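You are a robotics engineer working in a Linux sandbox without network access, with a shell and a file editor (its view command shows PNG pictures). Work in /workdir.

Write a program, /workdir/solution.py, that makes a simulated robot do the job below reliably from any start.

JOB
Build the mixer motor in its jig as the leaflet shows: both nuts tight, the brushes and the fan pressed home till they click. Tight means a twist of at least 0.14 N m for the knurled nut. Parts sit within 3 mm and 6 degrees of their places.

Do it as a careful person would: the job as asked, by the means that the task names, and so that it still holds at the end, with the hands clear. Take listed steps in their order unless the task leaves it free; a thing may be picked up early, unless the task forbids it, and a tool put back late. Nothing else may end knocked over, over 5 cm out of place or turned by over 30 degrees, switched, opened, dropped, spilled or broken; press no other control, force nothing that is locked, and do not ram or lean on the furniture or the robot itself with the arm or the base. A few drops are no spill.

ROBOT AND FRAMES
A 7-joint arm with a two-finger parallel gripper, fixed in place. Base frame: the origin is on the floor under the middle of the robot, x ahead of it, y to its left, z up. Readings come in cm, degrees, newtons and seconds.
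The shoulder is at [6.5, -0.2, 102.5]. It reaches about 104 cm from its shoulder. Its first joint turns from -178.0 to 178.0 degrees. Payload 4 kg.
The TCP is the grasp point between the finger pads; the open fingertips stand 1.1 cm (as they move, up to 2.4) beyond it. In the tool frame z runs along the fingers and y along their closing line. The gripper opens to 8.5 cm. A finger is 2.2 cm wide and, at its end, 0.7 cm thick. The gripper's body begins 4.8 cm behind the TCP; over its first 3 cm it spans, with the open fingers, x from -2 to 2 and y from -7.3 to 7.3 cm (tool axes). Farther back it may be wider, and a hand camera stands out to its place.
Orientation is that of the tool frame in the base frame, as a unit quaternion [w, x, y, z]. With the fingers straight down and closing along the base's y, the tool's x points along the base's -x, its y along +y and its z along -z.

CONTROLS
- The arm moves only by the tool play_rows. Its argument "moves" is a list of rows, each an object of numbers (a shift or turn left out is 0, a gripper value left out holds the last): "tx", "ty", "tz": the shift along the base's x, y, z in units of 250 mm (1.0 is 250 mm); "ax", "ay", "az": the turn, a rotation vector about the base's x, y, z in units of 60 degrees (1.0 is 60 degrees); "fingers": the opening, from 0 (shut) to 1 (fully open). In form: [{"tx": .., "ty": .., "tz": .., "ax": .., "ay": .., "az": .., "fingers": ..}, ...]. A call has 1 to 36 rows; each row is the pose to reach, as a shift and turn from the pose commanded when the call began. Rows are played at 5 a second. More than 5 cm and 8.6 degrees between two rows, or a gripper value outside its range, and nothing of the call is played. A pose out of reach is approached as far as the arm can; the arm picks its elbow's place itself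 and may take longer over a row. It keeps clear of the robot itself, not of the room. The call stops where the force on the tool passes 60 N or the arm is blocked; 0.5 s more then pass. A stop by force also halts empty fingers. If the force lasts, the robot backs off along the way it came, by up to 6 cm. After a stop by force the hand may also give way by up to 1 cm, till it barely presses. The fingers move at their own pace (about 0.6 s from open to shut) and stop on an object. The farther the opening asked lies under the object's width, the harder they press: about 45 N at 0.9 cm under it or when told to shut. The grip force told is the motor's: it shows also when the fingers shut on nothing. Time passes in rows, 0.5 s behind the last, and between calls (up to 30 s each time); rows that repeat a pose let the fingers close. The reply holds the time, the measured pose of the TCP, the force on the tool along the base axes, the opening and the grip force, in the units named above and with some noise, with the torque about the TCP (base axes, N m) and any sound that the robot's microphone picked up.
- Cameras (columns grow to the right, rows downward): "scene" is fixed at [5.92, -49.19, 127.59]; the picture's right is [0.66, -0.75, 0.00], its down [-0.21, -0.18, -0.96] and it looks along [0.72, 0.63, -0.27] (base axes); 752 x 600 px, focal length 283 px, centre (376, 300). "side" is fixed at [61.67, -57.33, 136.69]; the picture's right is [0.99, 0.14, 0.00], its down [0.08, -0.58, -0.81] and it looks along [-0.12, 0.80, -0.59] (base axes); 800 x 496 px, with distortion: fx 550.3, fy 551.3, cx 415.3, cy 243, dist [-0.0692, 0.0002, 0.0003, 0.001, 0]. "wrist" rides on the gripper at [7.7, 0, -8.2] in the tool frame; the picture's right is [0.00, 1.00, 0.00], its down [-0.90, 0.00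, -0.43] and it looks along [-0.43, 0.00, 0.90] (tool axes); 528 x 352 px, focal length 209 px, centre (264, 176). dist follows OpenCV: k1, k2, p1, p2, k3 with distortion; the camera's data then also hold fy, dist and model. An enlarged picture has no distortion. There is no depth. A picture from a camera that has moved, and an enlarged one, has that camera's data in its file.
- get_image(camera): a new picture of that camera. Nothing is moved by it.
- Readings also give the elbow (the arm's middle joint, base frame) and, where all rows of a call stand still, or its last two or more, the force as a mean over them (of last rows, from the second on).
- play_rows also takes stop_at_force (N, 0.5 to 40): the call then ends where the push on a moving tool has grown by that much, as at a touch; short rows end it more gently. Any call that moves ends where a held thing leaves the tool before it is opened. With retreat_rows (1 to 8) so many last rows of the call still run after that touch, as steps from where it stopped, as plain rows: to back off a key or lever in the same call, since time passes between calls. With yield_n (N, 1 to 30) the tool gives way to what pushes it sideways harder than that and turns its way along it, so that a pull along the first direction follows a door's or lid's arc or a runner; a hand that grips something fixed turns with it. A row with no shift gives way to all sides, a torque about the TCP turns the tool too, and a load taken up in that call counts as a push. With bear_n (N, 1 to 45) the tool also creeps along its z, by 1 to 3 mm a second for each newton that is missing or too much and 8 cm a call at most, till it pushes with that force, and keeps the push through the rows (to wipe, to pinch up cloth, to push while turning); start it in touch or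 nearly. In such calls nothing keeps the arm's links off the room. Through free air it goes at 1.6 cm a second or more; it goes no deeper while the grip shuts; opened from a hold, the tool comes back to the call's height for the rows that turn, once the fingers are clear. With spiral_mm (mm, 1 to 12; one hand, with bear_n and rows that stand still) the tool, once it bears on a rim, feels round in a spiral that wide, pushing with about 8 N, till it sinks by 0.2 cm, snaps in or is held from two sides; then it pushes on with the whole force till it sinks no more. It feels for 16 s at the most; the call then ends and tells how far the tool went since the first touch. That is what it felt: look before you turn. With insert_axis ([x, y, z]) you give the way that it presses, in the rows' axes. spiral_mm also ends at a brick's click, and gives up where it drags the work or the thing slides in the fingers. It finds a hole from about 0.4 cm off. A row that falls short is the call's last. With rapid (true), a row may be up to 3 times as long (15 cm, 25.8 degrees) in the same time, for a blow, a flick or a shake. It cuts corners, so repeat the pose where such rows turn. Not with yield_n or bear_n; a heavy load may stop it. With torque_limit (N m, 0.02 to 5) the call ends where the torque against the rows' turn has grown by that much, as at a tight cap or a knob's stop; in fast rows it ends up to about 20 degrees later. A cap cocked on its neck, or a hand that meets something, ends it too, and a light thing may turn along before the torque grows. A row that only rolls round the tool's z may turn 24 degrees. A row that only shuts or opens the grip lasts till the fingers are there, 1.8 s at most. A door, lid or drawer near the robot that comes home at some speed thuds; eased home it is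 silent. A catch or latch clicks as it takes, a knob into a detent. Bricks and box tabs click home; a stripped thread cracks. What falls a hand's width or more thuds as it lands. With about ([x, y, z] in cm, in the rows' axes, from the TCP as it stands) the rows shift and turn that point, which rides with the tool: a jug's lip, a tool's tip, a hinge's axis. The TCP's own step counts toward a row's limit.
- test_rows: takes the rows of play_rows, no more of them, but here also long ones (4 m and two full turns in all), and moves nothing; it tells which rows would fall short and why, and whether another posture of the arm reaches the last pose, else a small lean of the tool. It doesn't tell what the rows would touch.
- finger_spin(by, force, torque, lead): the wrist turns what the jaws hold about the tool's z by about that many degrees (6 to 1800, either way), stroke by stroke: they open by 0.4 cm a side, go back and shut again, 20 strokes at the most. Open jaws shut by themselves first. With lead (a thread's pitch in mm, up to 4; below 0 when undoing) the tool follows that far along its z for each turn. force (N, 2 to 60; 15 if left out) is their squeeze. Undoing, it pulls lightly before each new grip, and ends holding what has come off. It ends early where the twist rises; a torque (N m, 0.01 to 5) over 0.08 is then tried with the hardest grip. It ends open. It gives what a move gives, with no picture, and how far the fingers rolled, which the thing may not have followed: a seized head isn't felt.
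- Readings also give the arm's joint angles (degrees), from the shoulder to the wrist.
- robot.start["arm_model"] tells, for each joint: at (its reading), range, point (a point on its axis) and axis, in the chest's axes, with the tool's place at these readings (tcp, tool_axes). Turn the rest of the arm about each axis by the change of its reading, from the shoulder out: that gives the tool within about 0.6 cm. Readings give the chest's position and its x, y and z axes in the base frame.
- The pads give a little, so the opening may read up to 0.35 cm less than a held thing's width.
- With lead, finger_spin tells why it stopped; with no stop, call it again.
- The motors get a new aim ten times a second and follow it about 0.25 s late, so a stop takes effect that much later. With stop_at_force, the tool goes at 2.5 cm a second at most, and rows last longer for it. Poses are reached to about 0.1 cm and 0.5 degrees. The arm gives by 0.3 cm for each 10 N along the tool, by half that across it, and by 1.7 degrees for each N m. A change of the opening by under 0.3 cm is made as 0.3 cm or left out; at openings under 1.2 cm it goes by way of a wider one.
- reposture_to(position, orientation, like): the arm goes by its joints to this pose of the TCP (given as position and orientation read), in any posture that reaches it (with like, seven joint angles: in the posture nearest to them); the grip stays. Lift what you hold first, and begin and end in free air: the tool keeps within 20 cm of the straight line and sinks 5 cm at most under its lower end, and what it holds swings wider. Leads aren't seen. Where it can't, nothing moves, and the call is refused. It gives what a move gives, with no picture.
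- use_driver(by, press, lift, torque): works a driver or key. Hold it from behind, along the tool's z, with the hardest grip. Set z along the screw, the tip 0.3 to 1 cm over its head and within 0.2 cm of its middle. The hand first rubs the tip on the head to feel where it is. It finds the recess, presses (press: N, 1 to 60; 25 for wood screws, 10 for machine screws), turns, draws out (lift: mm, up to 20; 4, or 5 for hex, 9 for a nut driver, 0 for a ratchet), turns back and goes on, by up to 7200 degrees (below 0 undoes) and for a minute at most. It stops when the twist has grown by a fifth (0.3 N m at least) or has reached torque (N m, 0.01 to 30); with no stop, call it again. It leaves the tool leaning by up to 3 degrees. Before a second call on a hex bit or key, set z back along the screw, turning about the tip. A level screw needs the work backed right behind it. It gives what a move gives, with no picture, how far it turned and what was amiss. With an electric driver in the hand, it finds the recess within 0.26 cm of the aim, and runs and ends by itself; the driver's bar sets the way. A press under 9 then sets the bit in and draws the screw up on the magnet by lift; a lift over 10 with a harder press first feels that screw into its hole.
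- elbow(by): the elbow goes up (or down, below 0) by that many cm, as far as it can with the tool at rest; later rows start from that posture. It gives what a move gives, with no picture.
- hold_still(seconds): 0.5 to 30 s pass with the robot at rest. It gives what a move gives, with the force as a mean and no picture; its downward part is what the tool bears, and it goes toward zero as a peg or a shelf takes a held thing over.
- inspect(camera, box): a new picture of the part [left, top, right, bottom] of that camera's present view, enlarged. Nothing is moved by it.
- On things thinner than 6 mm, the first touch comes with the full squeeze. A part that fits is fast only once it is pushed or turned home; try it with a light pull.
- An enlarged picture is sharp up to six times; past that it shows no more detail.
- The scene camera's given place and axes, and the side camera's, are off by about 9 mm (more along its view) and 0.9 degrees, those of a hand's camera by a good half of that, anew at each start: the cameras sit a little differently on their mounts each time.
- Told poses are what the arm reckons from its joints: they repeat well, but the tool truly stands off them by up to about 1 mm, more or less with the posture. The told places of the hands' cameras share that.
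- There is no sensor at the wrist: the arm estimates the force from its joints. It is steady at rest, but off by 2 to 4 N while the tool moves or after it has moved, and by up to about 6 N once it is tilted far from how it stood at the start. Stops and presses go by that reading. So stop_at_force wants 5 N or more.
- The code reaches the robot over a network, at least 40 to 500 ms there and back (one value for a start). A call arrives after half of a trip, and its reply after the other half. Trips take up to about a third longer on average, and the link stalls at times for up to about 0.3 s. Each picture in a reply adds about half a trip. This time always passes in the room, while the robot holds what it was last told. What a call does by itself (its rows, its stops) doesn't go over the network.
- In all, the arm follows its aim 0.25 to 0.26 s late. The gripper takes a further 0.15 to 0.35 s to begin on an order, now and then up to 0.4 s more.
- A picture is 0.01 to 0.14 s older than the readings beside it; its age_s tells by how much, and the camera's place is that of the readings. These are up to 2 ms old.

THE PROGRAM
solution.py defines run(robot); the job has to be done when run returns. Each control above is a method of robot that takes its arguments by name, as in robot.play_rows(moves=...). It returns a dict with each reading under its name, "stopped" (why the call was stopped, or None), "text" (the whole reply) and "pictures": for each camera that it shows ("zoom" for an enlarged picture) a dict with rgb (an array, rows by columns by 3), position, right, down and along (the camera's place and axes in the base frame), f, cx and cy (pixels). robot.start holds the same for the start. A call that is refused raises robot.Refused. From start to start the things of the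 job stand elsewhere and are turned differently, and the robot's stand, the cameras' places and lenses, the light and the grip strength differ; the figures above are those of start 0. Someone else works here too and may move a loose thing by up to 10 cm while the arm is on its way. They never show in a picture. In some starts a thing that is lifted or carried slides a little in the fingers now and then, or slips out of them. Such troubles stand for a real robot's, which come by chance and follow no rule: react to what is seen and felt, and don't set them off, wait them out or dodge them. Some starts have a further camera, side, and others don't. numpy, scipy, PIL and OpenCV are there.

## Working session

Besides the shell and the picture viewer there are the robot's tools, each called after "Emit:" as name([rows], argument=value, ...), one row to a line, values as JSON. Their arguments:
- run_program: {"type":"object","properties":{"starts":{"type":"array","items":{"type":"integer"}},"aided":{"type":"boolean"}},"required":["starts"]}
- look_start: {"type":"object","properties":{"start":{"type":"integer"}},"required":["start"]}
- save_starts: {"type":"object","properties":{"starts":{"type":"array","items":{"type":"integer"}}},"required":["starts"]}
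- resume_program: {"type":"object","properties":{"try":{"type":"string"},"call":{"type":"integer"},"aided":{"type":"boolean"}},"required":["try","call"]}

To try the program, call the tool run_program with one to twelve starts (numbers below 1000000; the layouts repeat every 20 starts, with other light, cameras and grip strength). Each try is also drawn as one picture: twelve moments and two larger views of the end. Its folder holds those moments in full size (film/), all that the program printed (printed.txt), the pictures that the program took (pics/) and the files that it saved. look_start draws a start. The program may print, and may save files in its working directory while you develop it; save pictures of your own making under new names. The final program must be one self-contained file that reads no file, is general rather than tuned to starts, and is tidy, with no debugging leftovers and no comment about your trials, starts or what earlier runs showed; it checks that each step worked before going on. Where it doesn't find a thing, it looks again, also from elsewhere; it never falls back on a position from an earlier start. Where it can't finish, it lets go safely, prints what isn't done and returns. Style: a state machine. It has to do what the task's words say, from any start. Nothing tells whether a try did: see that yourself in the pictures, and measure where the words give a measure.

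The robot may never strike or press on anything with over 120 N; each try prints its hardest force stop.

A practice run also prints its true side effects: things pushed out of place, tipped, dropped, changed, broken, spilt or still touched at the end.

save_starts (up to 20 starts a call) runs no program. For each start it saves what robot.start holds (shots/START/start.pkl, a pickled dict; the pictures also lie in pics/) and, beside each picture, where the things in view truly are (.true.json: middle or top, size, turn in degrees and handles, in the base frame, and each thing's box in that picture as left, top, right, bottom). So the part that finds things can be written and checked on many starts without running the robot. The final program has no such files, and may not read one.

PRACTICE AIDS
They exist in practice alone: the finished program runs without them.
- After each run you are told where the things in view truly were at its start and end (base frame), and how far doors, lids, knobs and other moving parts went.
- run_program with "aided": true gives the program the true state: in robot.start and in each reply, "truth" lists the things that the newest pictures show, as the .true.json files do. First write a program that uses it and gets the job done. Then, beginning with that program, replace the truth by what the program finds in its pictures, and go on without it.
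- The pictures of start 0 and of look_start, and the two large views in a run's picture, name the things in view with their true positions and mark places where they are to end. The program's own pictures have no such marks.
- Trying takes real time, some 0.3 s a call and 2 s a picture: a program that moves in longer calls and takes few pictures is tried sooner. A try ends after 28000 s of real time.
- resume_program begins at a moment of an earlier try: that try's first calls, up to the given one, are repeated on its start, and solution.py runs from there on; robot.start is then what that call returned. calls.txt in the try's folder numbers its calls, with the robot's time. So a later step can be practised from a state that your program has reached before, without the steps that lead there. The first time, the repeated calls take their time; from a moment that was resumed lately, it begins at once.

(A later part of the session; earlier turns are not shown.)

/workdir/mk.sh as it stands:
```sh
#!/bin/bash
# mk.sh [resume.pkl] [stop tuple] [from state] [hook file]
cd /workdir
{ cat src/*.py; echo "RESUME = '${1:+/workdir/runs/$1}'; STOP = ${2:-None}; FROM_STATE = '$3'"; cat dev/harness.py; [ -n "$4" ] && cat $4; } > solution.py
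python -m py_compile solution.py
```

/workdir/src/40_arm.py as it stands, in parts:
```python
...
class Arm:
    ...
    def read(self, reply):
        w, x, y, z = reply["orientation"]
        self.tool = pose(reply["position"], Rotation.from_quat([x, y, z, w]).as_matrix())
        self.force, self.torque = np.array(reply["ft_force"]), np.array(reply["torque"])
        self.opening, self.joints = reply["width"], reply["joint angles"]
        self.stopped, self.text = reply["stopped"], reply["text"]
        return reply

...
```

```bash
cd /workdir && cat src/50_survey.py src/60_grasp.py src/70_hand.py; cat dev/harness.py dev/h_t.py dev/tools.py; cat /tmp/t.py
```

```text
# ---------------------------------------------------------------- survey and calibration

def blue_mask(rgb):
    r, g, b = np.moveaxis(rgb.astype(np.float32) + 3, -1, 0)
    return (b > 1.25 * r) & (b > 1.04 * g)


def wood_mask(rgb):
    r, g, b = np.moveaxis(cv2.blur(rgb, (3, 3)).astype(np.float32) + 3, -1, 0)
    return (r > 1.45 * b) & (g > 0.68 * r) & (g > 1.2 * b)


def on_plane(view, pixels, height):
    camera = view.camera
    rays = np.c_[(pixels - view.centre) / view.f, np.ones(len(pixels))] @ camera[:3, :3].T
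    return camera[:3, 3] + rays * (height - camera[2, 3]) / np.minimum(rays[:, 2:], -1e-3)


def table_height(views):
    """The height at which the views agree best on the marks of the blue table top."""
    marks = []
    for view in views:
        grey = np.log(view.smooth(1.5).sum(-1) + 10)
        table = cv2.blur(blue_mask(view.rgb).astype(np.float32), (21, 21)) > 0.8
        marks.append(np.where(table, np.clip(grey - cv2.GaussianBlur(grey, (0, 0), 6), -0.1, 0.1), 0).astype(np.float32))
    pixels = np.stack(np.meshgrid(np.arange(4, views[0].size[0], 6), np.arange(4, views[0].size[1], 6)), -1).reshape(-1, 2)
    heights = views[0].camera[2, 3] - np.arange(22, 65, 0.4)
    scores = np.zeros(len(heights))
    for i, view in enumerate(views):
        own = marks[i][pixels[:, 1], pixels[:, 0]]
        spots = pixels[own != 0]
        for other, mark in zip(views[i + 1:i + 4], marks[i + 1:i + 4]):
            if len(spots) > 50 and apart(other.tool, view.tool) > 5:
                grid = np.stack([other.project(on_plane(view, spots, z)) for z in heights]).astype(np.float32)
                scores += cv2.remap(mark, grid[..., 0], grid[..., 1], cv2.INTER_LINEAR) @ own[own != 0]
    return float(heights[scores.argmax()])


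def find_jig(views, table):
    """The best match to the jig among the patches of bare wood."""
    best = (None, 0.0)
    for view in views:
        for patch in cv2.findContours(wood_mask(view.rgb).astype(np.uint8), cv2.RETR_EXTERNAL, cv2.CHAIN_APPROX_SIMPLE)[0]:
            outline = on_plane(view, patch[:, 0].astype(float), table + 1.5)[:, :2].astype(np.float32)
            (x, y), (length, width), angle = cv2.minAreaRect(outline)
            if length < width:
                length, width, angle = width, length, angle + 90
            if abs(length - 15.5) < 3 and abs(width - 10.5) < 3:
                found = search(SOLIDS["jig"], pose((x, y, table), turn(Z, angle)), [view], 1.8, 0.3, (-3, 0, 3), 1.8)
                best = max(best, found, key=lambda pair: pair[1])
    return best[0]


def calibrate(eye, views, jig):
    """Set the camera's mount so that all views agree on the jig. Returns the jig's pose and the misfit."""
    solid = SOLIDS["jig"]
    marks = np.array([(a * 6.5, b * 4, 1.8) for a in (1, -1) for b in (1, -1)] + [(*at, 1.8) for at in FEET])
    seen = []
    for view in views:
        placed, _ = search(solid, jig, [view], 2.4, 0.3, (-2.5, 0, 2.5), 2.1)
        placed, share = refine(solid, placed, [view], (1, 1, 1, 1.5, 1.5, 2), 0.5)
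        if share > 0.4:
            seen.append((view, view.project(carry(placed, marks))))
    if len(seen) < 5:
        return jig, math.inf
    sigma = np.array([0.6, 0.6, 0.9, 0.6, 0.6, 0.6, 3, 3, 3, 5])

    def unpack(x):
        return eye.told @ twist(x[:6]), nudged(jig, np.r_[x[6:9], 0, 0, x[9]])

    def misfits(x):
        mount, placed = unpack(x)
        local = [carry(inv(view.tool @ mount) @ placed, marks) for view, _ in seen]
        return np.concatenate([((view.pixels(p) - pixels) * p[:, 2:] / view.f).ravel() for (view, pixels), p in zip(seen, local)])

    x = least_squares(lambda x: np.r_[misfits(x) / 0.08, x / sigma], np.zeros(10), loss="soft_l1").x
    eye.mount, placed = unpack(x)
    eye.doubt = 0.25
    return placed, float(np.median(np.abs(misfits(x))))


# ---------------------------------------------------------------- the steps, and grasps that suit them

# A grip pinches a line that runs along the part's z, from z0 to z1. `yaws` are the headings of the
# hand camera in the part's frame (None: any); the pads keep above `floor`.
Grip = namedtuple("Grip", "at z0 z1 floor width yaws cost")
ACROSS = (0, 180)
ALONG = (90, 270)
ASLANT = tuple(a + b for a in ACROSS for b in (-45, -30, -15, 15, 30, 45))
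GRIPS = {
    "lower bracket": [Grip(at, 13.6, 16.5, 13.4, 0.58, yaws, cost) for at in STUDS for yaws, cost in ((ALONG, 0), (None, 0.6))],
    "bearing": [Grip((0, 0), 0.25, 0.7, 0.24, 2.2, None, 0)],
    "air baffle": [Grip((0, 0), 0.8, 1.7, 0.8, 6.1, ACROSS, 0), Grip((0, 0), 0.8, 1.7, 0.8, 6.1, ASLANT, 0.8)],
    "field coil": [Grip((0, 0), 3.8, 6.3, 3.5, 5.5, ACROSS, 0), Grip((0, 0), 3.8, 6.3, 3.5, 5.7, ASLANT, 1.5)],
    "armature": [Grip((0, 0), 11.5, 13.5, 10.9, 2.38, None, 0), Grip((0, 0), 6, 9, 3, 3.57, None, 3)],
    "sleeve": [Grip((0, 0), 2.2, 4.2, 1.2, 1.2, None, 0)],
    "upper bracket": [Grip((0, 0), 1.2, 3.1, 1.0, 6.4, ACROSS, 0)]
                     + [Grip((0, y), 1.2, 3.1, 0.8, 2.2, ALONG, 3) for y in (2.5, -2.5)],
    "nut": [Grip((0, 0), 0.7, 1.6, 0.8, 1.9, None, 0)],
    "brush": [Grip((-1.35, 0), 0, 1.4, 0.2, 1.4, ACROSS, 0)],
    "fan": [Grip((0, 0), 0, 1.2, 0.1, 5.0, None, 0)],
}

# A step brings a part to one of its `homes` in the motor's frame, going along `way` for `lead` cm from
# where it first meets the motor; the last `tight` cm take force. It may be let go `drops` short of home.
# `pitch` is the range of angles between the fingers and the part's axis, with the best in the middle.
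# It is aimed from `hover` cm off, by the `guide`: how far round the entry to look, and at which parts.
Step = namedtuple("Step", "title kind homes way lead tight drops pitch hover guide")
BY_STUD, BY_STUDS = (3.4, ("lower bracket",)), (7.0, ("lower bracket",))


def turned(home, step):
    return [home @ spin(Z, angle) for angle in range(0, 360, step)]


STEPS = [
    Step("lower bracket", "lower bracket", turned(shift(), 180), -Z, 0.8, 0, (0,), (-15, 0, 35), 1.2, (10.0, ("jig",))),
    Step("lower bearing", "bearing", turned(shift(z=1.7), 15), -Z, 0.4, 0.4, (0.16,), (30, 35, 50), 1.2, (6.0, ("lower bracket",))),
    Step("air baffle", "air baffle", turned(shift(z=3.6), 180), -Z, 11.7, 0, (2.0, 2.3, 2.6, 3.0), (-10, 0, 20), 2.0, BY_STUDS),
    Step("field coil", "field coil", turned(shift(z=4.28), 180), -Z, 11.4, 0, (0,), (-10, 0, 20), 2.0, BY_STUDS),
    Step("armature", "armature", turned(shift(z=0.8), 15), -Z, 10.7, 0, (0,), (-10, 0, 60), 1.0, (7.0, None)),
    *[Step("sleeve", "sleeve", turned(shift(x, 0, 10.45), 15), -Z, 6.25, 0, (0, 0.5), (-10, 0, 50), 2.0, BY_STUD) for x, _ in STUDS],
    Step("upper bracket", "upper bracket", turned(shift(z=12.15), 180), -Z, 3.85, 0, (0,), (-10, 0, 20), 2.5, BY_STUDS),
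    Step("upper bearing", "bearing", turned(shift(z=15.5), 15), -Z, 3.0, 2.8, (0.16,), (0, 0, 0), 2.5, (3.4, ("armature",))),
    *[Step("nut", "nut", turned(shift(x, 0, 15.22), 15), -Z, 1.45, 0.6, (0.3,), (0, 0, 0), 2.5, BY_STUD) for x, _ in STUDS],
    *[Step("brush", "brush", [shift(0, 3.2 * side, 12.3) @ spin(Z, -90 * side)], -side * Y, 1.7, 0.8, (0.8,), (0, 0, 0), 1.0,
           (5.0, ("upper bracket",))) for side in (1, -1)],
    Step("fan", "fan", turned(shift(z=17.0), 30), -Z, 1.5, 1.2, (0,), (0, 0, 0), 5.0, (3.4, ("armature",))),
]
Grasp = namedtuple("Grasp", "hold grip pitch")      # `hold` is the tool's pose in the part's frame
Placing = namedtuple("Placing", "cost home drop")


def pad_corners(width):
    tip = tip_reach(width)
    return np.array([(x, 0, z) for x in (-1.1, 1.1) for z in (tip, tip - 3.8)])


def grasps(thing, arm, table, pitches):
    """Grasps from above that keep off the table, each with what it costs at first sight."""
    up = thing.pose[2, :3]
    outward = thing.pose[:3, :3].T @ (thing.centre - arm.shoulder) * (1, 1, 0)
    level = heading(up if np.hypot(*up[:2]) > 0.15 else outward)
    for grip in GRIPS[thing.kind]:
        tip, corners = tip_reach(grip.width), pad_corners(grip.width)
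        line = np.c_[np.tile(grip.at, (12, 1)), np.linspace(grip.z0, grip.z1, 12)]
        for yaw in grip.yaws or level + np.arange(0, 360, 15):
            for pitch in pitches:
                rotation = turn(Z, yaw) @ turn(Y, -pitch) @ tool_down(0)
                if rotation[:, 2] @ up > -0.45 or abs(rotation[:, 1] @ up) > 0.45:
                    continue
                for aside in (0,) if pitch == 0 and up[2] > 0.9 else (0, -0.4, 0.4, -0.7, 0.7, -0.88, 0.88):
                    hold = pose(line.mean(0) - rotation @ (aside, 0, tip - 1.4), rotation)
                    back = (table + 0.17 - hand_lowest(thing.pose @ hold, grip.width)) / -(rotation[:, 2] @ up)
                    if rotation[2, 2] < -0.2:
                        back = max(back, (grip.floor - carry(hold, corners)[:, 2].min()) / -rotation[2, 2])
                    hold = hold @ shift(z=-max(back, 0))
                    local = carry(inv(hold), line)
                    inside = (np.abs(local[:, 0]) < 1.02) & (local[:, 2] < tip - 0.03)
                    if inside.mean() > 0.4:
                        off_centre = abs(local[inside, 0].mean())
                        yield grip.cost + 1.5 * (1 - inside.mean()) + 0.2 * off_centre, Grasp(hold, grip, pitch)


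def tightness(gap, least=0.15):
    return math.inf if gap < least else 0.25 * max(0.0, 1 / gap - 1)


def open_wide(grip):
    return min(FULL_OPEN, grip.width + 1.2)


def pick_cost(thing, grasp, room):
    opening, tool = open_wide(grasp.grip), thing.pose @ grasp.hold
    if hand_gap(grasp.hold, opening, thing.solid.skin, 0.3) < 0.2:
        return math.inf
    return tightness(min(room.hand_gap(tool @ shift(z=-back), opening, 1.0) for back in (0, 2, 4.5)), 0.1)


def best_placing(arm, room, step, frame, hold, width):
    """The cheapest way to bring a part, held so, to one of the step's homes."""
    way, best = frame[:3, :3] @ step.way, Placing(math.inf, None, 0)
    costs = [max(strain(arm, pose(-way * back) @ frame @ home @ hold) for back in (0, step.lead + step.hover)) for home in step.homes]
    for cost, index in sorted(zip(costs, range(len(costs)))):
        for drop in step.drops:
            if cost + 0.5 * (drop - step.drops[0]) < best.cost:
                tool = frame @ step.homes[index] @ hold
                gap = min(room.hand_gap(pose(-way * back) @ tool, width + 0.8, 1.0)
                          for back in np.linspace(drop + 0.12, max(step.lead, 3), 3))
                best = min(best, Placing(cost + 0.5 * (drop - step.drops[0]) + tightness(gap, 0.08), step.homes[index], drop), key=lambda p: p.cost)
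    return best


def best_grasp(arm, room, thing, pitches, pitch_cost, place_cost):
    """The cheapest grasp, counting the pick and what follows it."""
    ranked = []
    for cost, grasp in grasps(thing, arm, room.height, pitches):
        tool = thing.pose @ grasp.hold
        cost += pitch_cost(grasp.pitch) + max(strain(arm, tool), strain(arm, shift(z=4) @ tool))
        if cost < math.inf:
            ranked.append((cost, grasp))
    best_cost, best = math.inf, None
    for cost, grasp in sorted(ranked, key=lambda pair: pair[0])[:400]:
        if cost < best_cost:
            cost += pick_cost(thing, grasp, room)
        if cost < best_cost:
            cost += place_cost(grasp)
        if cost < best_cost:
            best_cost, best = cost, grasp
    return best_cost, best


def grasp_for_step(arm, room, thing, step, frame):
    least, best, most = step.pitch
    known = {}

    def place_cost(grasp):
        hold = grasp.hold
        if len(step.homes) > 2:
            hold = spin(Z, -heading(hold[:, 1])) @ hold
        key = (np.round(hold, 2) + 0.0).tobytes()
        if key not in known:
            known[key] = best_placing(arm, room, step, frame, hold, grasp.grip.width).cost
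        return known[key]

    return best_grasp(arm, room, thing, range(least, most + 1, 5), lambda pitch: abs(pitch - best) / 25, place_cost)


# ---------------------------------------------------------------- the hand at work

class Worker:
    """Looking, carrying and gripping, with a record of the bench and of what the hand holds."""

    def __init__(self, robot):
        self.arm, self.bench = Arm(robot), None
        self.held = self.grasp = self.hold = None

    def room(self, *ignored):
        load = carry(inv(self.hold), self.held.solid.skin[::2]) if self.held else None
        return Room(self.bench, self.held, *ignored, load=load)

    def travel(self, goal, opening=None):
        """Go there past everything. The fingers narrow at the start of the way, but widen at its end."""
        arm = self.arm
        narrow = opening is not None and opening < arm.opening
        path = route(arm, self.room(), goal, opening if narrow else arm.opening, 2.5 if self.held else 4.0)
        if not arm.play(path or [goal], opening if narrow else None):
            raise Trouble("the arm was stopped on its way")
        if apart(arm.tool, goal) > 1.0:
            arm.go(goal, 2.0)
        if apart(arm.tool, goal) > 1.0:
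            raise Trouble("the arm fell short")
        if opening is not None and opening > arm.opening + 0.3:
            arm.set_fingers(opening)

    def settle(self, goal, within=0.03):
        """Correct the pose until the point `within` counts for is where it should be."""
        point = carry(inv(self.hold), (0, 0, 0)) if self.held else np.zeros(3)
        for _ in range(3):
            if np.linalg.norm(carry(goal, point) - carry(self.arm.tool, point)) < within and apart(goal, self.arm.tool) < 2 * within:
                break
            self.arm.go(goal, 0.5)

    # -- looking

    def viewpoints(self, point, distance):
        """Poses from which the hand camera has this point before it, clear of the fingers."""
        arm = self.arm
        bearing = arm.polar(pose(point))[0]
        ray = unit(arm.eye.mount[:3, :3] @ (0, -0.1, 1))
        for lean in (0, -15, -30, -45, 15):
            for roll in range(-140, 141, 35):
                rotation = arm.from_polar([bearing, 1, 0, 0, lean, roll])[:3, :3]
                yield pose(point - rotation @ (arm.eye.mount[:3, 3] + ray * distance), rotation), abs(lean) / 60

    def view_of(self, thing, earlier=(), shown=None):
        """Go where the thing shows well, from a new side, and take its picture."""
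        arm, room, shown = self.arm, self.room(), shown or thing.solid
        edges = shown.contours(carry(inv(thing.pose), thing.centre + 30 * Z))[:, :3]
        points = carry(thing.pose, edges)
        middle, size = (points.min(0) + points.max(0)) / 2, np.linalg.norm(np.ptp(points, axis=0)) / 2
        screens, ranked = self.bench.screens(middle, thing), []
        for extra in (0, 4, 8, 14):
            for tool, cost in self.viewpoints(middle, 15 + 1.3 * size + extra):
                sight = carry(tool, arm.eye.mount[:3, 3]) - middle
                cost += extra / 10 + strain(arm, tool) + apart(tool, arm.tool) / 60 + abs(arm.polar(tool)[5] - arm.polar(arm.tool)[5]) / 250
                cost += sum(max(0, 42 - between(sight, view.camera[:3, 3] - middle)) / 14 for view in earlier)
                cost += max(0, between(sight, Z) - 35) / 15
                ranked.append((cost, tool))
        best_cost, best = math.inf, None
        for cost, tool in sorted(ranked, key=lambda pair: pair[0]):
            if cost < best_cost and room.gap(tool, FULL_OPEN) > 2.5:
                hidden = np.zeros(len(points[::8]), bool)
                for solid, at in screens:
                    hidden |= solid.hides(carry(inv(at), points[::8] + 0.1 * Z), carry(inv(at) @ tool, arm.eye.mount[:3, 3]))
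                if cost + 4 * hidden.mean() < best_cost:
                    best_cost, best = cost + 4 * hidden.mean(), tool
        if best is None:
            raise Trouble(f"no place from which to see the {thing.kind}")
        self.travel(best, FULL_OPEN)
        return arm.look_at(points, 2.0)

    # -- gripping

    def take(self, thing, grasp, views):
        """Pick the thing up, after a last look at it from close by."""
        arm, opening = self.arm, open_wide(grasp.grip)
        self.travel(thing.pose @ grasp.hold @ shift(z=-4.5), opening)
        view = arm.look_at(thing.skin[::10], 0.8)
        screens = self.bench.screens(thing.centre, thing)
        placed, share = refine(thing.solid, thing.pose, [view], (0.15, 0.15, 0.02, 0.2, 0.2, 0.5), 0.3, screens)
        note("pre-grasp", thing, placed, share, [view])
        if share < 0.35:
            raise Trouble(f"the {thing.kind} is no longer there")
        thing.pose = placed
        goal = thing.pose @ grasp.hold
        if not arm.go(goal @ shift(z=-0.0), 0.4, stop_at_force=7):
            arm.go(arm.tool @ shift(z=-4), 1.0)
            raise Trouble(f"the fingers met something at the {thing.kind}")
        self.settle(goal, 0.06)
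        arm.set_fingers(max(0.0, grasp.grip.width - SQUEEZE.get(thing.kind, 1.0)))
        note("closed", width=arm.opening, want=grasp.grip.width, force=arm.force, err=arm.tool[:3, 3] - goal[:3, 3])
        if not -0.5 < arm.opening - grasp.grip.width < 0.25:
            arm.set_fingers(opening)
            arm.go(arm.tool @ shift(z=-4), 1.0)
            raise Trouble(f"the fingers missed the {thing.kind}")
        hold = inv(thing.pose) @ arm.tool
        hold = hold @ shift(y=carry(inv(hold), (*grasp.grip.at, grasp.grip.z1))[1])
        self.held, self.grasp, self.hold = thing, grasp, hold
        self.check_hold((0.08, 0.08, 0.015), 0.3)
        arm.go(shift(z=4) @ arm.tool, 0.7)

    def check_hold(self, slide=(0.03, 0.03, 0.3), tilt=2.0, view=None):
        """See how the thing lies in the fingers. `slide` is how far it may have moved along x, y and z."""
        arm, thing, grip = self.arm, self.held, self.grasp.grip
        view = view or arm.look_at(carry(arm.tool @ inv(self.hold), thing.solid.skin[::10]), 0.8)
        guess = view.tool @ inv(self.hold)
        pivot, axes = carry(guess, (*grip.at, (grip.z0 + grip.z1) / 2)), view.tool[:3, :3]

        def placing(x):
            return pose(pivot) @ twist(np.r_[x[:3], axes[:, :2] @ x[3:5] + guess[:3, 2] * x[5]]) @ pose(-pivot) @ guess

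        screens = self.bench.screens(pivot, thing)
        x, share = align([(view, thing.solid, placing, screens)], (*slide, 0.4, tilt, 1.0), 0.3)
        note("in hand", thing, placing(x), share, [view], x=x)
        self.hold = inv(placing(x)) @ view.tool
        thing.pose = placing(x)
        return share

    def let_go(self):
        arm, thing = self.arm, self.held
        thing.pose = arm.tool @ inv(self.hold)
        arm.set_fingers(min(FULL_OPEN, self.grasp.grip.width + 0.8))
        self.held = self.grasp = self.hold = None


SQUEEZE = {"air baffle": 0.6, "fan": 0.9}


# ======== development harness
import pickle, sys, types, time, traceback, os
LOG = {'n': 0, 'file': None, 'robot': None, 'truth': {}}
def fmt(v):
    if isinstance(v, (np.ndarray, list, tuple)) and len(v) and not isinstance(v[0], str): return np.array2string(np.asarray(v, float), precision=2, suppress_small=True).replace('\n', '')
    return f'{v:.2f}' if isinstance(v, float) else str(v)
def log(*a):
    with open('log.txt', 'a') as f: print(f"[{LOG['robot'].calls}]", *a, file=f)
def note(what, thing=None, placed=None, share=None, views=(), show=None, **kw):
    s = what
    if thing is not None:
        s += f' {thing.kind} share {share:.2f} at {fmt(carry(placed, thing.solid.middle))} moved {fmt(carry(placed, thing.solid.middle) - thing.centre)} rot {fmt(rotvec(placed @ inv(thing.pose)))}'
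        show = (views, [(thing.solid, placed)])
        if what in ('verified', 'located'):
            LOG['robot'].hold_still(seconds=0.5)
            T = [t for t in LOG['truth'].values() if NAMES.get(t['name']) == thing.kind]
            if T: t = min(T, key=lambda t: math.dist(t['centre'], carry(placed, thing.solid.middle))); s += f" TRUE {t['centre']} tilt {t['tilt']}"
    elif share is not None: kw['share'] = share
    if show:
        ims = []
        for v in show[0]:
            im = np.ascontiguousarray(v.rgb.copy())
            for solid, at in show[1]:
                job = LOG['job']
                others = job.bench.screens(at[:3, 3], thing) if job.bench else []
                others = [(a, b) for a, b in others if not (a.prisms is solid.prisms and apart(b, at) < 1)]
                e = v.visible(solid, at, others)
                for u, w in v.project(carry(at, e[:, :3])): cv2.circle(im, (int(u * 16), int(w * 16)), 12, (0, 255, 0), -1, cv2.LINE_AA, 4)
            ims.append(im)
        name = f"n{LOG['robot'].calls:04d}_{what.replace(' ', '')}.jpg"
        cv2.imwrite(name, np.hstack(ims)[..., ::-1])
    if what == 'push' and LOG.get('watch'):
        LOG['truth'].clear(); LOG['robot'].hold_still(seconds=0.5); kw['T'] = str([true(k) for k in LOG['watch']])
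    log(s, ' '.join(f'{k}={fmt(v)}' for k, v in kw.items()))
class Counting:
    def __init__(self, robot, calls=0): self._r, self.calls, self.start, self.Refused = robot, calls, robot.start, robot.Refused
    def __getattr__(self, name):
        f = getattr(self._r, name)
        def call(**kw):
            r = f(**kw); self.calls += 1
            for t in r.get('truth', []) or []:
                for k in [k for k in LOG['truth'] if k[0] == t['name'] and math.dist(k[1], t['centre']) < 1]: del LOG['truth'][k]
                LOG['truth'][t['name'], tuple(t['centre'])] = t
            return r
        return call
def heard(text): return [l for l in text.split('\n') if any(k in l for k in ('sound', 'click', 'thud', 'heard'))]
def surveyed(job): job.arm.read(job.arm.robot.hold_still(seconds=0.5))
NAMES = {"lower bracket": "lower bracket", "sealed bearing": "bearing", "mixer armature": "armature", "air baffle": "air baffle", "field coil": "field coil", "upper bracket": "upper bracket", "spacer sleeve": "sleeve", "knurled nut": "nut", "carbon brush": "brush", "cooling fan": "fan", "drilled block": "block", "parts board": "board", "leaflet": "leaflet"}
def from_truth(t):
    kind = NAMES.get(t['name'])
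    if not kind: return None
    R = turn(Z, t['yaw']); c = np.array(t['centre'], float)
    if kind == 'leaflet': return Thing(kind, pose(np.r_[c[:2], 72] - R @ Y * 9.65, R @ turn(X, 62.5)))
    if kind == 'brush': R = turn(Z, t['yaw'] + 90)
    elif t['tilt'] > 5: R = R @ turn(X, t['tilt'])
    return Thing(kind, pose(c - R @ SOLIDS[kind].middle, R))
def truth_census(job): return [x for x in map(from_truth, LOG['truth'].values()) if x]
if 'census' not in globals(): census = truth_census
class P(pickle.Pickler):
    def persistent_id(self, o):
        if isinstance(o, Counting): return 'robot'
        if isinstance(o, type) and o.__name__ in globals() and globals()[o.__name__] is o and o.__module__ == Thing.__module__: return 'class ' + o.__name__
        if isinstance(o, Solid) : return 'solid ' + [k for k, v in SOLIDS.items() if v.prisms is o.prisms][0]
class U(pickle.Unpickler):
    def persistent_load(self, i):
        return LOG['robot'] if i == 'robot' else globals()[i[6:]] if i.startswith('class') else SOLIDS[i[6:]]
View.__getstate__ = lambda self: {**self.__dict__, 'blurred': {}, 'fields': {}}
def run(robot):
    LOG['robot'] = r = Counting(robot)
    if RESUME:
        job, state, r.calls = U(open(RESUME, 'rb')).load()
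        state = FROM_STATE or state
    else: job, state = Job(r), 'survey'
    LOG['job'] = job; t0 = time.time()
    try:
        if 'hook' in globals(): state = hook(job, state)
        while state:
            log('==', state, STEPS[min(len(job.done), 13)].title, f't={time.time() - t0:.0f}')
            with open(f's{r.calls:04d}_{len(job.done)}_{state}.pkl', 'wb') as f: P(f).dump((job, state, r.calls))
            if STOP and (len(job.done), state) == STOP: break
            state = job.advance(state) if hasattr(job, 'advance') else getattr(job, state)()
    except Exception:
        log(traceback.format_exc()[-900:])
    print('done', len(job.done), state)
def side(job, point, name, half=3.0, cam='side'):
    p = pickle.load(open(f'/workdir/shots/{START}/start.pkl', 'rb'))['pictures'][cam]
    q = carry(inv(camera_pose(p)), point); u, v = q[:2] / q[2] * p['f'] + (p['cx'], p['cy']); h = max(half * p['f'] / q[2], 40)
    z = LOG['robot'].inspect(camera=cam, box=[int(u - 1.6 * h), int(v - h), int(u + 1.6 * h), int(v + h)])['pictures']['zoom']
    cv2.imwrite(name + '.jpg', z['rgb'][..., ::-1])
def true(kind): return [(t['centre'], t['tilt']) for t in LOG['truth'].values() if NAMES.get(t['name']) == kind]
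START = 0
def hook(job, state):
    job.done[8].pose = shift(z=0.25) @ job.done[8].pose
    job.done[3].pose = shift(z=0.03) @ job.done[3].pose
    job.done.append(job.done[-1])
    LOG['watch'] = ('lower bracket', 'brush')
    return state
import sys, pickle, glob, json
sys.path.insert(0,'/workdir/dev')
_src=''.join(open(f).read() for f in sorted(glob.glob('/workdir/src/*.py')))
exec(compile(_src,'all_src','exec'),globals())
np.set_printoptions(precision=3,suppress=True,linewidth=200)
M0=pose([7.557,-0.03,-8.234],np.array([[0,1,0],[-0.90265,0,-0.43037],[-0.43037,0,0.90265]]).T)
class E:
    mount=M0.copy(); doubt=0.6
def campose(z):
    return pose(z['position'],Rotation.from_matrix(np.column_stack([z['right'],z['down'],z['along']])).as_matrix())
def mkview(z,eye=E): return View(z,campose(z)@inv(M0),z.get('w',8.5),eye)
def rectify(v,frame,half,res=0.02,grid=1.0):
    hx,hy=half
    xs=np.arange(-hx,hx,res); ys=np.arange(hy,-hy,-res)
    P=np.stack(np.meshgrid(xs,ys,[0.]),-1)[:,:,0]
    px=v.project(carry(frame,P)).astype(np.float32)
    im=cv2.remap(v.rgb,px[...,0],px[...,1],cv2.INTER_CUBIC)
    if grid:
        o=im.copy()
        for g in np.arange(-20,20,grid):
            c=(255,0,0) if abs(g)<1e-6 else (0,255,0)
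            cv2.line(o,(int(round((g+hx)/res)),0),(int(round((g+hx)/res)),5000),c,1); cv2.line(o,(0,int(round((hy-g)/res))),(5000,int(round((hy-g)/res))),c,1)
        im=cv2.addWeighted(im,0.7,o,0.3,0)
    return im
def overlay(v,items,sc=1.0,others=(),crop=False):
    im=cv2.resize(v.rgb,None,fx=sc,fy=sc,interpolation=cv2.INTER_CUBIC)
    for solid,at in items:
        e=v.visible(solid,at,others)
        for u,w in (v.project(carry(at,e[:,:3]))+0.5)*sc-0.5:
            cv2.circle(im,(int(u*16),int(w*16)),10,(0,255,0),-1,cv2.LINE_AA,4)
    return im
def sheet(ims,cols,out='/tmp/m1.png'):
    h=max(i.shape[0] for i in ims); w=max(i.shape[1] for i in ims)
    ims=[np.pad(i,((0,h-i.shape[0]),(0,w-i.shape[1]),(0,0))) for i in ims]
    while len(ims)%cols: ims.append(np.zeros_like(ims[0]))
    cv2.imwrite(out,np.vstack([np.hstack(ims[i:i+cols]) for i in range(0,len(ims),cols)])[...,::-1])
def loop_report(solid,pairs,spread=0.04):
    """per rim: outward and height correction from (view,pose) pairs"""
    for k,prism in enumerate(solid.prisms):
        for t,z in ((0,prism.z0),(1,prism.z1)):
            p,n=prism.outline(0.02); tree=cKDTree(np.c_[p+n*prism.flare*t,np.full(len(p),z)])
            trs=[]
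            for v,at in pairs:
                e=v.visible(solid,at); d,i=tree.query(e[:,:3]); m=(d<0.015)&(abs(e[:,5])<0.1)
                if m.sum()<5: continue
                e=e[m]; nn=np.c_[n[i[m]],np.zeros(m.sum())]
                tc=inv(v.camera)@at; tr=Trace(v,e,tc,0.2)
                J=[]
                for dd in (nn,np.tile(Z,(len(nn),1))):
                    J.append(((v.pixels(carry(tc,e[:,:3]+1e-3*dd))-tr.origin)*tr.normal).sum(1)/1e-3)
                trs.append((tr,np.stack(J,1)))
            if not trs: continue
            x=np.zeros(2)
            for sp in (spread,spread,spread,spread*.6,spread*.6,0.015,0.015,0.015):
                A=np.eye(2)*0.3; b=-0.3*x; W=[]
                for tr,J in trs:
                    g,w=tr.match(J@x,sp); Jc=J/tr.scale; A=A+Jc.T@(Jc*w[:,None]); b=b+Jc.T@(g*w); W.append(w)
                x=x+np.linalg.solve(A,b)
            W=np.concatenate(W); size=2*(prism.half+prism.flare*t)
            if W.mean()>0.15: print(f'  {k} {"cut" if prism.cut else "add"} at {prism.at} size {size} -> {size+2*x[0]}  z {z:.2f} -> {z+x[1]:.3f}  n={len(W)} w={W.mean():.2f}')
def load_state(path):
    class U(pickle.Unpickler):
        def persistent_load(self, i):
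            return None if i == 'robot' else globals()[i[6:]] if i.startswith('class') else SOLIDS[i[6:]]
    return U(open(path if path.startswith('/') else '/workdir/runs/'+path,'rb')).load()[0]
exec(open('/workdir/dev/tools.py').read())
job=load_state('031_start0/s0487_12_locate.pkl'); arm=job.arm; room=job.room()
home=job.frame@job.placing.home
for side in (1,-1):
  for yaw in (90,-90):
    tool=home @ shift(3.2) @ spin(Z, 12 * side) @ pose((-1.41, -2.15 * side, 0.45 + tip_reach(6.76)), tool_down(yaw))
    l=inv(job.frame)@tool
    print(side,yaw,[carry(l,(x,y,tip_reach(6.76))).round(2).tolist() for y in (3.38,-3.38) for x in (-1.1,1.1)],strain(arm,tool),[round(room.hand_gap(tool,o),2) for o in (6.76,7.5,8.5)])
```

```bash
cd /workdir && sed -i 's/spin(Z, 12 \* side)/spin(Z, -12 * side)/' src/80_job.py /tmp/t.py && python /tmp/t.py && ./mk.sh 026_start0/s0440_10_locate.pkl "(12,'locate')" "" dev/h_t.py && ls runs
```

```text
1 90 [[-3.59, -1.25, 12.75], [-1.44, -1.71, 12.75], [-2.18, 5.36, 12.75], [-0.03, 4.9, 12.75]] 0.619796223414059 [0.03, 0.12, 0.28]
1 -90 [[-0.03, 4.9, 12.75], [-2.18, 5.36, 12.75], [-1.44, -1.71, 12.75], [-3.59, -1.25, 12.75]] 0.009563242350509668 [0.03, 0.12, 0.28]
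-1 90 [[1.44, -1.71, 12.75], [3.59, -1.25, 12.75], [0.03, 4.9, 12.75], [2.18, 5.36, 12.75]] 0.24581506946179746 [0.06, 0.16, 0.31]
-1 -90 [[2.18, 5.36, 12.75], [0.03, 4.9, 12.75], [3.59, -1.25, 12.75], [1.44, -1.71, 12.75]] 0.06046101591550395 [0.06, 0.16, 0.31]
002_start0
003_start0
004_start0
005_start0
006_start0
007_start0
008_start0
008_start3
008_start6
008_start9
009_start0
010_start0
011_start0
012_start0
013_start0
014_start0
015_start0
016_start0
017_start0
018_start0
019_start0
020_start0
021_start0
022_start0
023_start0
024_start0
025_start0
026_start0
027_start0
028_start0
029_start0
030_start0
031_start0
```

Emit:
resume_program(try="runs/026_start0", call=440, aided=true)

```text
start 0: the program ran to its end; ended at 973 s after 49 calls; force stops 0; side effects: none; picture: runs/032_start0/film.png
truly, at the start (base frame, cm): lower bracket middle [65.4, 28.6, 80.3], turned -40.0 degrees; sealed bearing middle [48.6, 6.5, 73.7], turned -92.0 degrees; mixer armature middle [45.2, 65.8, 73.8], turned 61.0 degrees; air baffle middle [43.6, 53.8, 72.8], turned 18.0 degrees; field coil middle [53.5, 39.3, 75.6], turned -100.0 degrees; upper bracket middle [41.6, 28.5, 73.7], turned -44.0 degrees; sealed bearing middle [48.4, 0.5, 73.7], turned -92.0 degrees; spacer sleeve middle [65.8, 19.4, 74.1], turned -167.0 degrees; spacer sleeve middle [57.8, 27.0, 74.1], turned -179.0 degrees; knurled nut middle [77.9, -7.8, 72.8], turned -47.0 degrees; carbon brush middle [65.5, 6.0, 72.7], turned -93.0 degrees; knurled nut middle [48.3, -12.9, 72.8], turned 24.0 degrees; carbon brush middle [62.4, -4.5, 72.7], turned -75.0 degrees; cooling fan middle [57.1, -10.6, 72.8], turned 50.0 degrees; drilled block middle [55.8, 55.0, 73.2], turned -90.0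 degrees
truly, at the end (base frame, cm): lower bracket middle [49.8, 25.0, 81.3], turned -90.0 degrees; mixer armature middle [49.8, 25.0, 82.6], turned 75.0 degrees; air baffle middle [49.7, 25.0, 77.5], turned 90.0 degrees; field coil middle [49.8, 25.0, 80.9], turned -90.0 degrees; upper bracket middle [49.8, 25.0, 86.9], turned -90.0 degrees; sealed bearing middle [49.8, 25.0, 88.9], turned -120.0 degrees; spacer sleeve middle [49.7, 28.9, 85.5], turned -121.0 degrees; spacer sleeve middle [49.8, 21.1, 85.5], turned -150.0 degrees; knurled nut middle [77.9, -7.8, 72.8], turned -47.0 degrees; carbon brush middle [53.1, 25.0, 86.0], turned 91.0 degrees; knurled nut middle [49.8, 21.1, 89.0], turned 64.0 degrees; carbon brush middle [62.4, -4.5, 72.7], turned -75.0 degrees; cooling fan middle [57.1, -10.6, 72.8], turned 50.0 degrees; parts board middle [44.9, 0.6, 73.0], turned -91.0 degrees; leaflet middle [85.3, 25.1, 85.3], turned -91.0 degrees; drilled block middle [55.8, 55.0, 73.2], turned -90.0 degrees
done 12 locate
```

```bash
cd /workdir && ./lg 032 "^$" 330; ls runs/032_start0
```

```text
[440] == locate brush t=0
[445] located brush share 0.60 at [65.45  6.18 72.7 ] moved [-0.05  0.18 -0.  ] rot [-0.   -0.   -0.74] TRUE [65.5, 6.0, 72.7] tilt 90 score=0.66
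[445] grasp cost=1.47 pitch=0 hold=[-1.35  0.    2.72] polar=[ 6.15 58.43 74.72 -0.    0.   -9.89]
[447] pre-grasp brush share 0.64 at [65.45  6.19 72.7 ] moved [-0.    0.01 -0.  ] rot [ 0.01 -0.    0.3 ] 
[450] closed width=1.39 want=1.40 force=[-0.6 -1.  -0.5] err=[-0.01 -0.01  0.05]
[451] in hand brush share 0.63 at [65.4   6.21 72.65] moved [-0.04  0.02 -0.05] rot [ 0.01 -0.09  0.27] x=[-0.06 -0.01  0.   -0.01  0.    0.19]
[453] in hand brush share 0.67 at [65.48  6.28 76.65] moved [0.07 0.06 4.  ] rot [ 0.02  0.05 -0.07] x=[-0.    0.01  0.01  0.02 -0.08 -0.07]
[453] placing cost=1.09 drop=0.80 polar=[ 27.47  54.38  88.12  -0.29   0.11 152.11]
[456] in hand brush share 0.78 at [55.59 25.09 85.99] moved [-9.88 18.82  9.35] rot [  -0.27   -0.08 -177.37] x=[ 0.    0.01 -0.01  0.03  0.37 -0.18]
[457] anchor x=[-0.06 -0.   -0.    0.   -0.    0.07] share=0.78
[460] aimed errs=[0.02 0.04 0.03]
[460] == plug brush t=38
[463] give shift=0.00 score=0.59
[465] give shift=0.08 score=0.57
[467] == pinch brush t=64
[472] anchor x=[-0.08 -0.02 -0.02  0.   -0.    0.26] share=0.66
[472] brush stands short=0.82 score=0.43 gap=0.12
[478] push width=7.40 force=[ 2.2 -3.3  0.2] torque=[ 0.63 -0.16  0.25] sound=[] off=[ 0.33 -0.02  0.05] T=[[([49.7, 25.0, 81.4], 0)], [([53.5, 25.0, 86.0], 91), ([62.4, -4.5, 72.7], 90)]]
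[480] push width=7.12 force=[ 2.3 -2.6  0.7] torque=[ 0.62 -0.18  0.16] sound=[] off=[ 0.21 -0.    0.11] T=[[([49.7, 25.0, 81.4], 0)], [([53.3, 25.0, 86.0], 91), ([62.4, -4.5, 72.7], 90)]]
[482] push width=6.89 force=[ 2.6 -3.6  2.1] torque=[ 0.56 -0.38  0.23] sound=['heard: snap'] off=[ 0.12 -0.02  0.08] T=[[([49.8, 25.0, 81.3], 0)], [([53.1, 25.0, 86.0], 91), ([62.4, -4.5, 72.7], 90)]]
[482] clock: 957.7
position: [51.62, 26.9, 87.61]
orientation: [0.004, 0.776, 0.631, 0.002]
ft_force: [2.6, -3.6, 2.1]
torque: [0.56, -0.38, 0.23]
width: 6.89
grip_force: 6.0
joint angles: [-1.9, 58.2, -69.4, 82.3, 55.3, 76.9, 7.7]
elbow: [41.42, -2.1, 125.19]
joints allow a turn about the tool's z of: [270.0, -180.0]
chest position: [0.01, 0.01, 102.47]
chest axes: [[1.0, 0.0, 0.0], [0.0, 1.0, 0.0], [0.0, 0.0, 1.0]]
heard: snap
[488] anchor x=[-0.03  0.03  0.03  0.02 -0.02  0.32] share=0.48
[488] anchor x=[-0.07 -0.03  0.03  0.01 -0.03  0.3 ] share=0.57
[489] verified brush share 0.57 at [53.09 25.05 86.17] moved [ 0.14 -0.06  0.11] rot [-0.56  2.85  0.32] TRUE [53.1, 25.0, 86.0] tilt 90 local=[ 0.06  3.3  12.41] tilt=2.91
[489] == locate brush t=140
calls.txt
film
film.png
log.txt
n0445_located.jpg
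n0447_pre-grasp.jpg
n0451_inhand.jpg
n0453_inhand.jpg
n0456_inhand.jpg
n0457_anchor.jpg
n0463_give.jpg
n0465_give.jpg
n0472_anchor.jpg
n0472_brushstands.jpg
n0488_anchor.jpg
n0489_verified.jpg
pics
printed.txt
s0440_11_locate.pkl
s0445_11_pick.pkl
s0452_11_bring.pkl
s0455_11_insert.pkl
s0460_11_plug.pkl
s0467_11_pinch.pkl
s0484_11_verify.pkl
s0489_12_locate.pkl
solution.py
```

```bash
cd /workdir && python - <<'E'
import re
s=open('dev/h_t.py').read().replace("('lower bracket', 'brush')","('lower bracket', 'brush', 'fan', 'armature')")
open('dev/h_t.py','w').write(s)
E
./mk.sh 026_start0/s0440_10_locate.pkl None "" dev/h_t.py
```

```text
(no output)
```

Emit:
resume_program(try="runs/026_start0", call=440, aided=true)

```text
start 0: the program ran to its end; ended at 1138 s after 157 calls; force stops 0; side effects: none; picture: runs/033_start0/film.png
truly, at the start (base frame, cm): lower bracket middle [65.4, 28.6, 80.3], turned -40.0 degrees; sealed bearing middle [48.6, 6.5, 73.7], turned -92.0 degrees; mixer armature middle [45.2, 65.8, 73.8], turned 61.0 degrees; air baffle middle [43.6, 53.8, 72.8], turned 18.0 degrees; field coil middle [53.5, 39.3, 75.6], turned -100.0 degrees; upper bracket middle [41.6, 28.5, 73.7], turned -44.0 degrees; sealed bearing middle [48.4, 0.5, 73.7], turned -92.0 degrees; spacer sleeve middle [65.8, 19.4, 74.1], turned -167.0 degrees; spacer sleeve middle [57.8, 27.0, 74.1], turned -179.0 degrees; knurled nut middle [77.9, -7.8, 72.8], turned -47.0 degrees; carbon brush middle [65.5, 6.0, 72.7], turned -93.0 degrees; knurled nut middle [48.3, -12.9, 72.8], turned 24.0 degrees; carbon brush middle [62.4, -4.5, 72.7], turned -75.0 degrees; cooling fan middle [57.1, -10.6, 72.8], turned 50.0 degrees; drilled block middle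 [55.8, 55.0, 73.2], turned -90.0 degrees
truly, at the end (base frame, cm): lower bracket middle [49.8, 25.0, 81.3], turned -90.0 degrees; mixer armature middle [49.8, 25.0, 82.6], turned 75.0 degrees; air baffle middle [49.8, 25.1, 77.5], turned 90.0 degrees; field coil middle [49.8, 25.1, 80.9], turned -91.0 degrees; upper bracket middle [49.9, 25.0, 86.9], turned -91.0 degrees; sealed bearing middle [49.8, 25.0, 88.9], turned -120.0 degrees; spacer sleeve middle [49.8, 21.1, 85.5], turned -151.0 degrees; knurled nut middle [77.9, -7.8, 72.8], turned -47.0 degrees; carbon brush middle [53.1, 25.0, 86.0], turned 89.0 degrees; knurled nut middle [49.8, 21.1, 89.0], turned 64.0 degrees; carbon brush middle [40.8, 25.0, 72.7], turned 53.0 degrees; cooling fan middle [49.8, 25.0, 90.9], turned 120.0 degrees; parts board middle [44.9, 0.6, 73.0], turned -91.0 degrees; drilled block middle [55.8, 55.0, 73.2], turned -90.0 degrees; leaflet middle [85.3, 25.1, 85.3], turned -91.0 degrees
done 14 None
```

```bash
cd /workdir && ./lg 033 "^$" 300 | awk -F'[][]' '$2>=489' | grep -v '^\(pos\|ori\|ft_\|torq\|wid\|grip\|joint\|elb\|chest\)'; ls runs/033_start0 | tr '\n' ' '
```

```text
[489] verified brush share 0.58 at [53.07 25.12 86.1 ] moved [0.12 0.01 0.04] rot [2.71 2.96 0.02] TRUE [53.1, 25.0, 86.0] tilt 90 local=[-0.04  3.29 12.34] tilt=4.03
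[489] == locate brush t=132
[494] located brush share 0.55 at [62.36 -4.37 72.7 ] moved [-0.04  0.13  0.  ] rot [-0.   -0.   -0.05] TRUE [62.4, -4.5, 72.7] tilt 90 score=0.58
[494] grasp cost=0.38 pitch=0 hold=[-1.35  0.    2.72] polar=[-4.91 55.25 74.72 -0.   -0.   19.86]
[496] pre-grasp brush share 0.65 at [62.4  -4.41 72.7 ] moved [ 0.04 -0.04  0.  ] rot [-0.02 -0.   -0.08] 
[500] closed width=1.39 want=1.40 force=[-0.3 -3.   1.6] err=[-0.04  0.02 -0.1 ]
[501] in hand brush share 0.58 at [62.37 -4.35 72.68] moved [-0.03  0.06 -0.02] rot [ 0.09 -0.09  0.3 ] x=[-0.02 -0.02  0.   -0.03  0.    0.19]
[503] in hand brush share 0.67 at [62.41 -4.39 76.72] moved [ 0.04 -0.04  4.04] rot [-0.06  0.29 -0.04] x=[-0.    0.    0.    0.02 -0.31 -0.03]
[503] placing cost=0.00 drop=0.80 polar=[ 32.72  46.57  87.97   0.21  -0.58 -33.1 ]
[505] in hand brush share 0.67 at [43.82 25.27 85.98] moved [-18.58  29.66   9.26] rot [ -0.2   -0.13 -15.29] x=[-0.    0.    0.01  0.02 -0.32 -0.03]
[506] anchor x=[-0.01 -0.08 -0.01  0.    0.   -0.01] share=0.79
[512] aimed errs=[0.06 0.03 0.11 0.09 0.07 0.05]
[512] == plug brush t=181
[515] give shift=0.40 score=0.58
[519] give shift=0.08 score=0.59
[521] give shift=0.56 score=0.55
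[523] == pinch brush t=231
[526] anchor x=[ 0.02 -0.03  0.03  0.   -0.   -0.49] share=0.56
[526] brush stands short=1.18 score=0.59 gap=0.13
[532] push width=7.68 force=[-0.9 -4.2  2.2] torque=[ 0.21 -0.28  0.21] sound=[] off=[-0.38 -0.    0.11] T=[[([49.8, 25.0, 81.3], 0)], [([53.1, 25.0, 86.0], 90), ([45.4, 25.1, 85.8], 99)], [([57.1, -10.6, 72.8], 0)], [([49.8, 25.0, 82.6], 0)]]
[534] push width=7.45 force=[-0.3 -4.6  2.1] torque=[0.27 0.02 0.12] sound=[] off=[-0.25  0.02  0.12] T=[[([49.8, 25.0, 81.3], 0)], [([53.1, 25.0, 86.0], 90), ([45.4, 25.1, 85.7], 101)], [([57.1, -10.6, 72.8], 0)], [([49.8, 25.0, 82.6], 0)]]
[536] push width=7.12 force=[-0.9 -4.5  4.8] torque=[ 0.27 -0.12  0.12] sound=[] off=[-0.14  0.04  0.17] T=[[([49.8, 25.0, 81.3], 0)], [([53.1, 25.0, 86.0], 90), ([45.4, 25.1, 85.7], 103)], [([57.1, -10.6, 72.8], 0)], [([49.8, 25.0, 82.6], 0)]]
[538] push width=6.89 force=[-1.5 -5.3  6.6] torque=[ 0.42 -0.25  0.08] sound=[] off=[-0.06  0.05  0.23] T=[[([49.8, 25.0, 81.3], 0)], [([53.2, 25.0, 86.1], 90), ([45.4, 25.1, 85.7], 104)], [([57.1, -10.6, 72.8], 0)], [([49.8, 25.0, 82.6], 0)]]
[540] push width=6.65 force=[-0.8 -5.3  7.6] torque=[ 0.58 -0.2   0.02] sound=[] off=[0.03 0.04 0.32] T=[[([49.8, 25.0, 81.4], 0)], [([53.1, 25.0, 86.1], 89), ([45.3, 25.1, 85.6], 105)], [([57.1, -10.6, 72.8], 0)], [([49.8, 25.0, 82.6], 0)]]
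[542] push width=6.36 force=[-0.2 -6.4  8.6] torque=[ 0.57 -0.06  0.17] sound=[] off=[0.05 0.03 0.4 ] T=[[([49.7, 25.0, 81.4], 1)], [([53.0, 25.0, 86.1], 89), ([45.2, 25.1, 85.6], 106)], [([57.1, -10.6, 72.8], 0)], [([49.7, 25.0, 82.7], 0)]]
[548] anchor x=[ 0.04  0.03  0.04  0.02  0.01 -0.56] share=0.44
[548] anchor x=[ 0.08 -0.01  0.01  0.   -0.   -0.57] share=0.42
[549] verified brush share 0.31 at [46.8  25.08 86.09] moved [ 0.25 -0.09  0.03] rot [ 1.78 -2.57 -1.  ] TRUE [45.3, 25.1, 85.7] tilt 102 local=[ 0.07 -2.92 12.33] tilt=3.13
[549] == locate fan t=349
[554] located fan share 0.53 at [ 57.14 -10.51  72.8 ] moved [0.04 0.09 0.  ] rot [0.   0.   0.03] TRUE [57.1, -10.6, 72.8] tilt 0 score=0.60
[554] grasp cost=0.38 pitch=0 hold=[0.   0.   2.38] polar=[-11.62  52.2   74.38   0.     0.    -0.  ]
[556] pre-grasp fan share 0.82 at [ 57.13 -10.52  72.82] moved [-0.01 -0.01  0.02] rot [ 0.02  0.02 -0.08] 
[558] closed width=4.96 want=5.00 force=[-1.  -3.   0.4] err=[-0.03 -0.   -0.02]
[559] in hand fan share 0.73 at [ 57.1  -10.45  72.82] moved [-0.03  0.07 -0.  ] rot [ 0.01  0.08 -0.01] x=[-0.06  0.02  0.01 -0.08 -0.07 -0.08]
[561] in hand fan share 0.73 at [ 57.08 -10.43  76.83] moved [-0.02  0.02  4.01] rot [-0.02  0.06 -0.01] x=[ 0.01 -0.    0.02 -0.03 -0.12  0.02]
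[561] placing cost=0.00 drop=0 polar=[29.87 50.47 92.39  0.52 -0.21 27.66]
[563] in hand fan share 0.78 at [49.75 25.27 97.29] moved [-7.33 35.71 20.47] rot [ 0.24 -0.36 69.86] x=[ 0.02  0.03  0.04  0.07  0.01 -0.01]
[564] anchor x=[ 0.03 -0.05  0.   -0.   -0.   -0.  ] share=0.63
[570] aimed errs=[0.06 0.08 0.09 0.08 0.06 0.03]
[573] inserted short=0.25 force=[-1.  -2.1  0.6] off=[0.07 0.   0.25] sound=[]
[573] == fan fan t=394
[574] push short=0.25 off=[-0.07 -0.    0.  ] force=[-1.  -2.1  0.6] sound=[] T=[[([49.8, 25.0, 81.3], 0)], [([53.2, 25.0, 86.0], 90), ([45.3, 25.1, 85.7], 102)], [([49.9, 25.1, 91.0], 0)], [([49.8, 25.0, 82.7], 0)]]
[576] push short=0.24 off=[-0.   -0.01 -0.  ] force=[-0.5 -2.7  5.6] sound=[] T=[[([49.8, 25.0, 81.3], 0)], [([53.1, 25.0, 86.0], 90), ([45.3, 25.1, 85.7], 102)], [([49.8, 25.1, 91.0], 0)], [([49.8, 25.0, 82.6], 0)]]
[578] push short=0.24 off=[-0.06 -0.02  0.  ] force=[-1.6 -3.3  9.1] sound=[] T=[[([49.8, 25.0, 81.3], 0)], [([53.2, 25.0, 86.0], 90), ([45.3, 25.1, 85.7], 102)], [([49.9, 25.1, 91.0], 0)], [([49.8, 25.1, 82.6], 0)]]
[580] push short=0.23 off=[-0.04 -0.01  0.  ] force=[-1.1 -3.  12.5] sound=[] T=[[([49.8, 25.0, 81.3], 0)], [([53.1, 25.0, 86.0], 90), ([45.3, 25.1, 85.7], 103)], [([49.9, 25.1, 91.0], 0)], [([49.8, 25.1, 82.6], 0)]]
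[582] push short=0.22 off=[-0.05 -0.04 -0.  ] force=[-1.7 -3.9 17.5] sound=[] T=[[([49.8, 25.0, 81.4], 0)], [([53.2, 25.0, 86.0], 90), ([45.3, 25.1, 85.7], 104)], [([49.9, 25.1, 91.0], 0)], [([49.8, 25.1, 82.6], 0)]]
[584] push short=0.21 off=[-0.04 -0.02 -0.  ] force=[-1.2 -3.3 21. ] sound=[] T=[[([49.8, 25.0, 81.3], 0)], [([53.2, 25.0, 86.0], 90), ([45.3, 25.1, 85.6], 105)], [([49.9, 25.1, 91.0], 0)], [([49.8, 25.1, 82.6], 0)]]
[586] push short=0.18 off=[-0.04 -0.06 -0.  ] force=[ 0.2 -3.4 23.8] sound=[] T=[[([49.8, 25.0, 81.3], 0)], [([53.1, 25.0, 86.0], 90), ([40.3, 24.9, 73.9], 99)], [([49.9, 25.1, 91.0], 0)], [([49.8, 25.1, 82.6], 0)]]
[588] push short=0.09 off=[-0.   -0.04 -0.  ] force=[-1.1 -3.7 27.9] sound=['heard: snap'] T=[[([49.8, 25.0, 81.4], 0)], [([53.1, 25.0, 86.0], 90), ([40.8, 25.0, 72.7], 90)], [([49.9, 25.1, 90.9], 0)], [([49.8, 25.1, 82.6], 0)]]
[596] anchor x=[ 0.03 -0.02  0.    0.    0.01 -0.65] share=0.48
[596] anchor x=[ 0.01 -0.01 -0.01  0.01  0.02 -0.43] share=0.60
[597] verified fan share 0.74 at [49.76 25.13 90.98] moved [ 0.01 -0.    0.12] rot [-0.08  0.19  0.81] TRUE [49.8, 25.0, 90.9] tilt 0 local=[ 0.01  0.01 17.12] tilt=0.21
calls.txt film film.png log.txt n0445_located.jpg n0447_pre-grasp.jpg n0451_inhand.jpg n0453_inhand.jpg n0456_inhand.jpg n0457_anchor.jpg n0463_give.jpg n0465_give.jpg n0472_anchor.jpg n0472_brushstands.jpg n0488_anchor.jpg n0489_verified.jpg n0494_located.jpg n0496_pre-grasp.jpg n0501_inhand.jpg n0503_inhand.jpg n0505_inhand.jpg n0506_anchor.jpg n0515_give.jpg n0519_give.jpg n0521_give.jpg n0526_anchor.jpg n0526_brushstands.jpg n0548_anchor.jpg n0549_verified.jpg n0554_located.jpg n0556_pre-grasp.jpg n0559_inhand.jpg n0561_inhand.jpg n0563_inhand.jpg n0564_anchor.jpg n0596_anchor.jpg n0597_verified.jpg pics printed.txt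 s0440_11_locate.pkl s0445_11_pick.pkl s0452_11_bring.pkl s0455_11_insert.pkl s0460_11_plug.pkl s0467_11_pinch.pkl s0484_11_verify.pkl s0489_12_locate.pkl s0494_12_pick.pkl s0502_12_bring.pkl s0504_12_insert.pkl s0512_12_plug.pkl s0523_12_pinch.pkl s0544_12_verify.pkl s0549_13_locate.pkl s0554_13_pick.pkl s0560_13_bring.pkl s0562_13_insert.pkl s0573_13_fan.pkl s0589_13_release.pkl s0591_13_verify.pkl solution.py 
```

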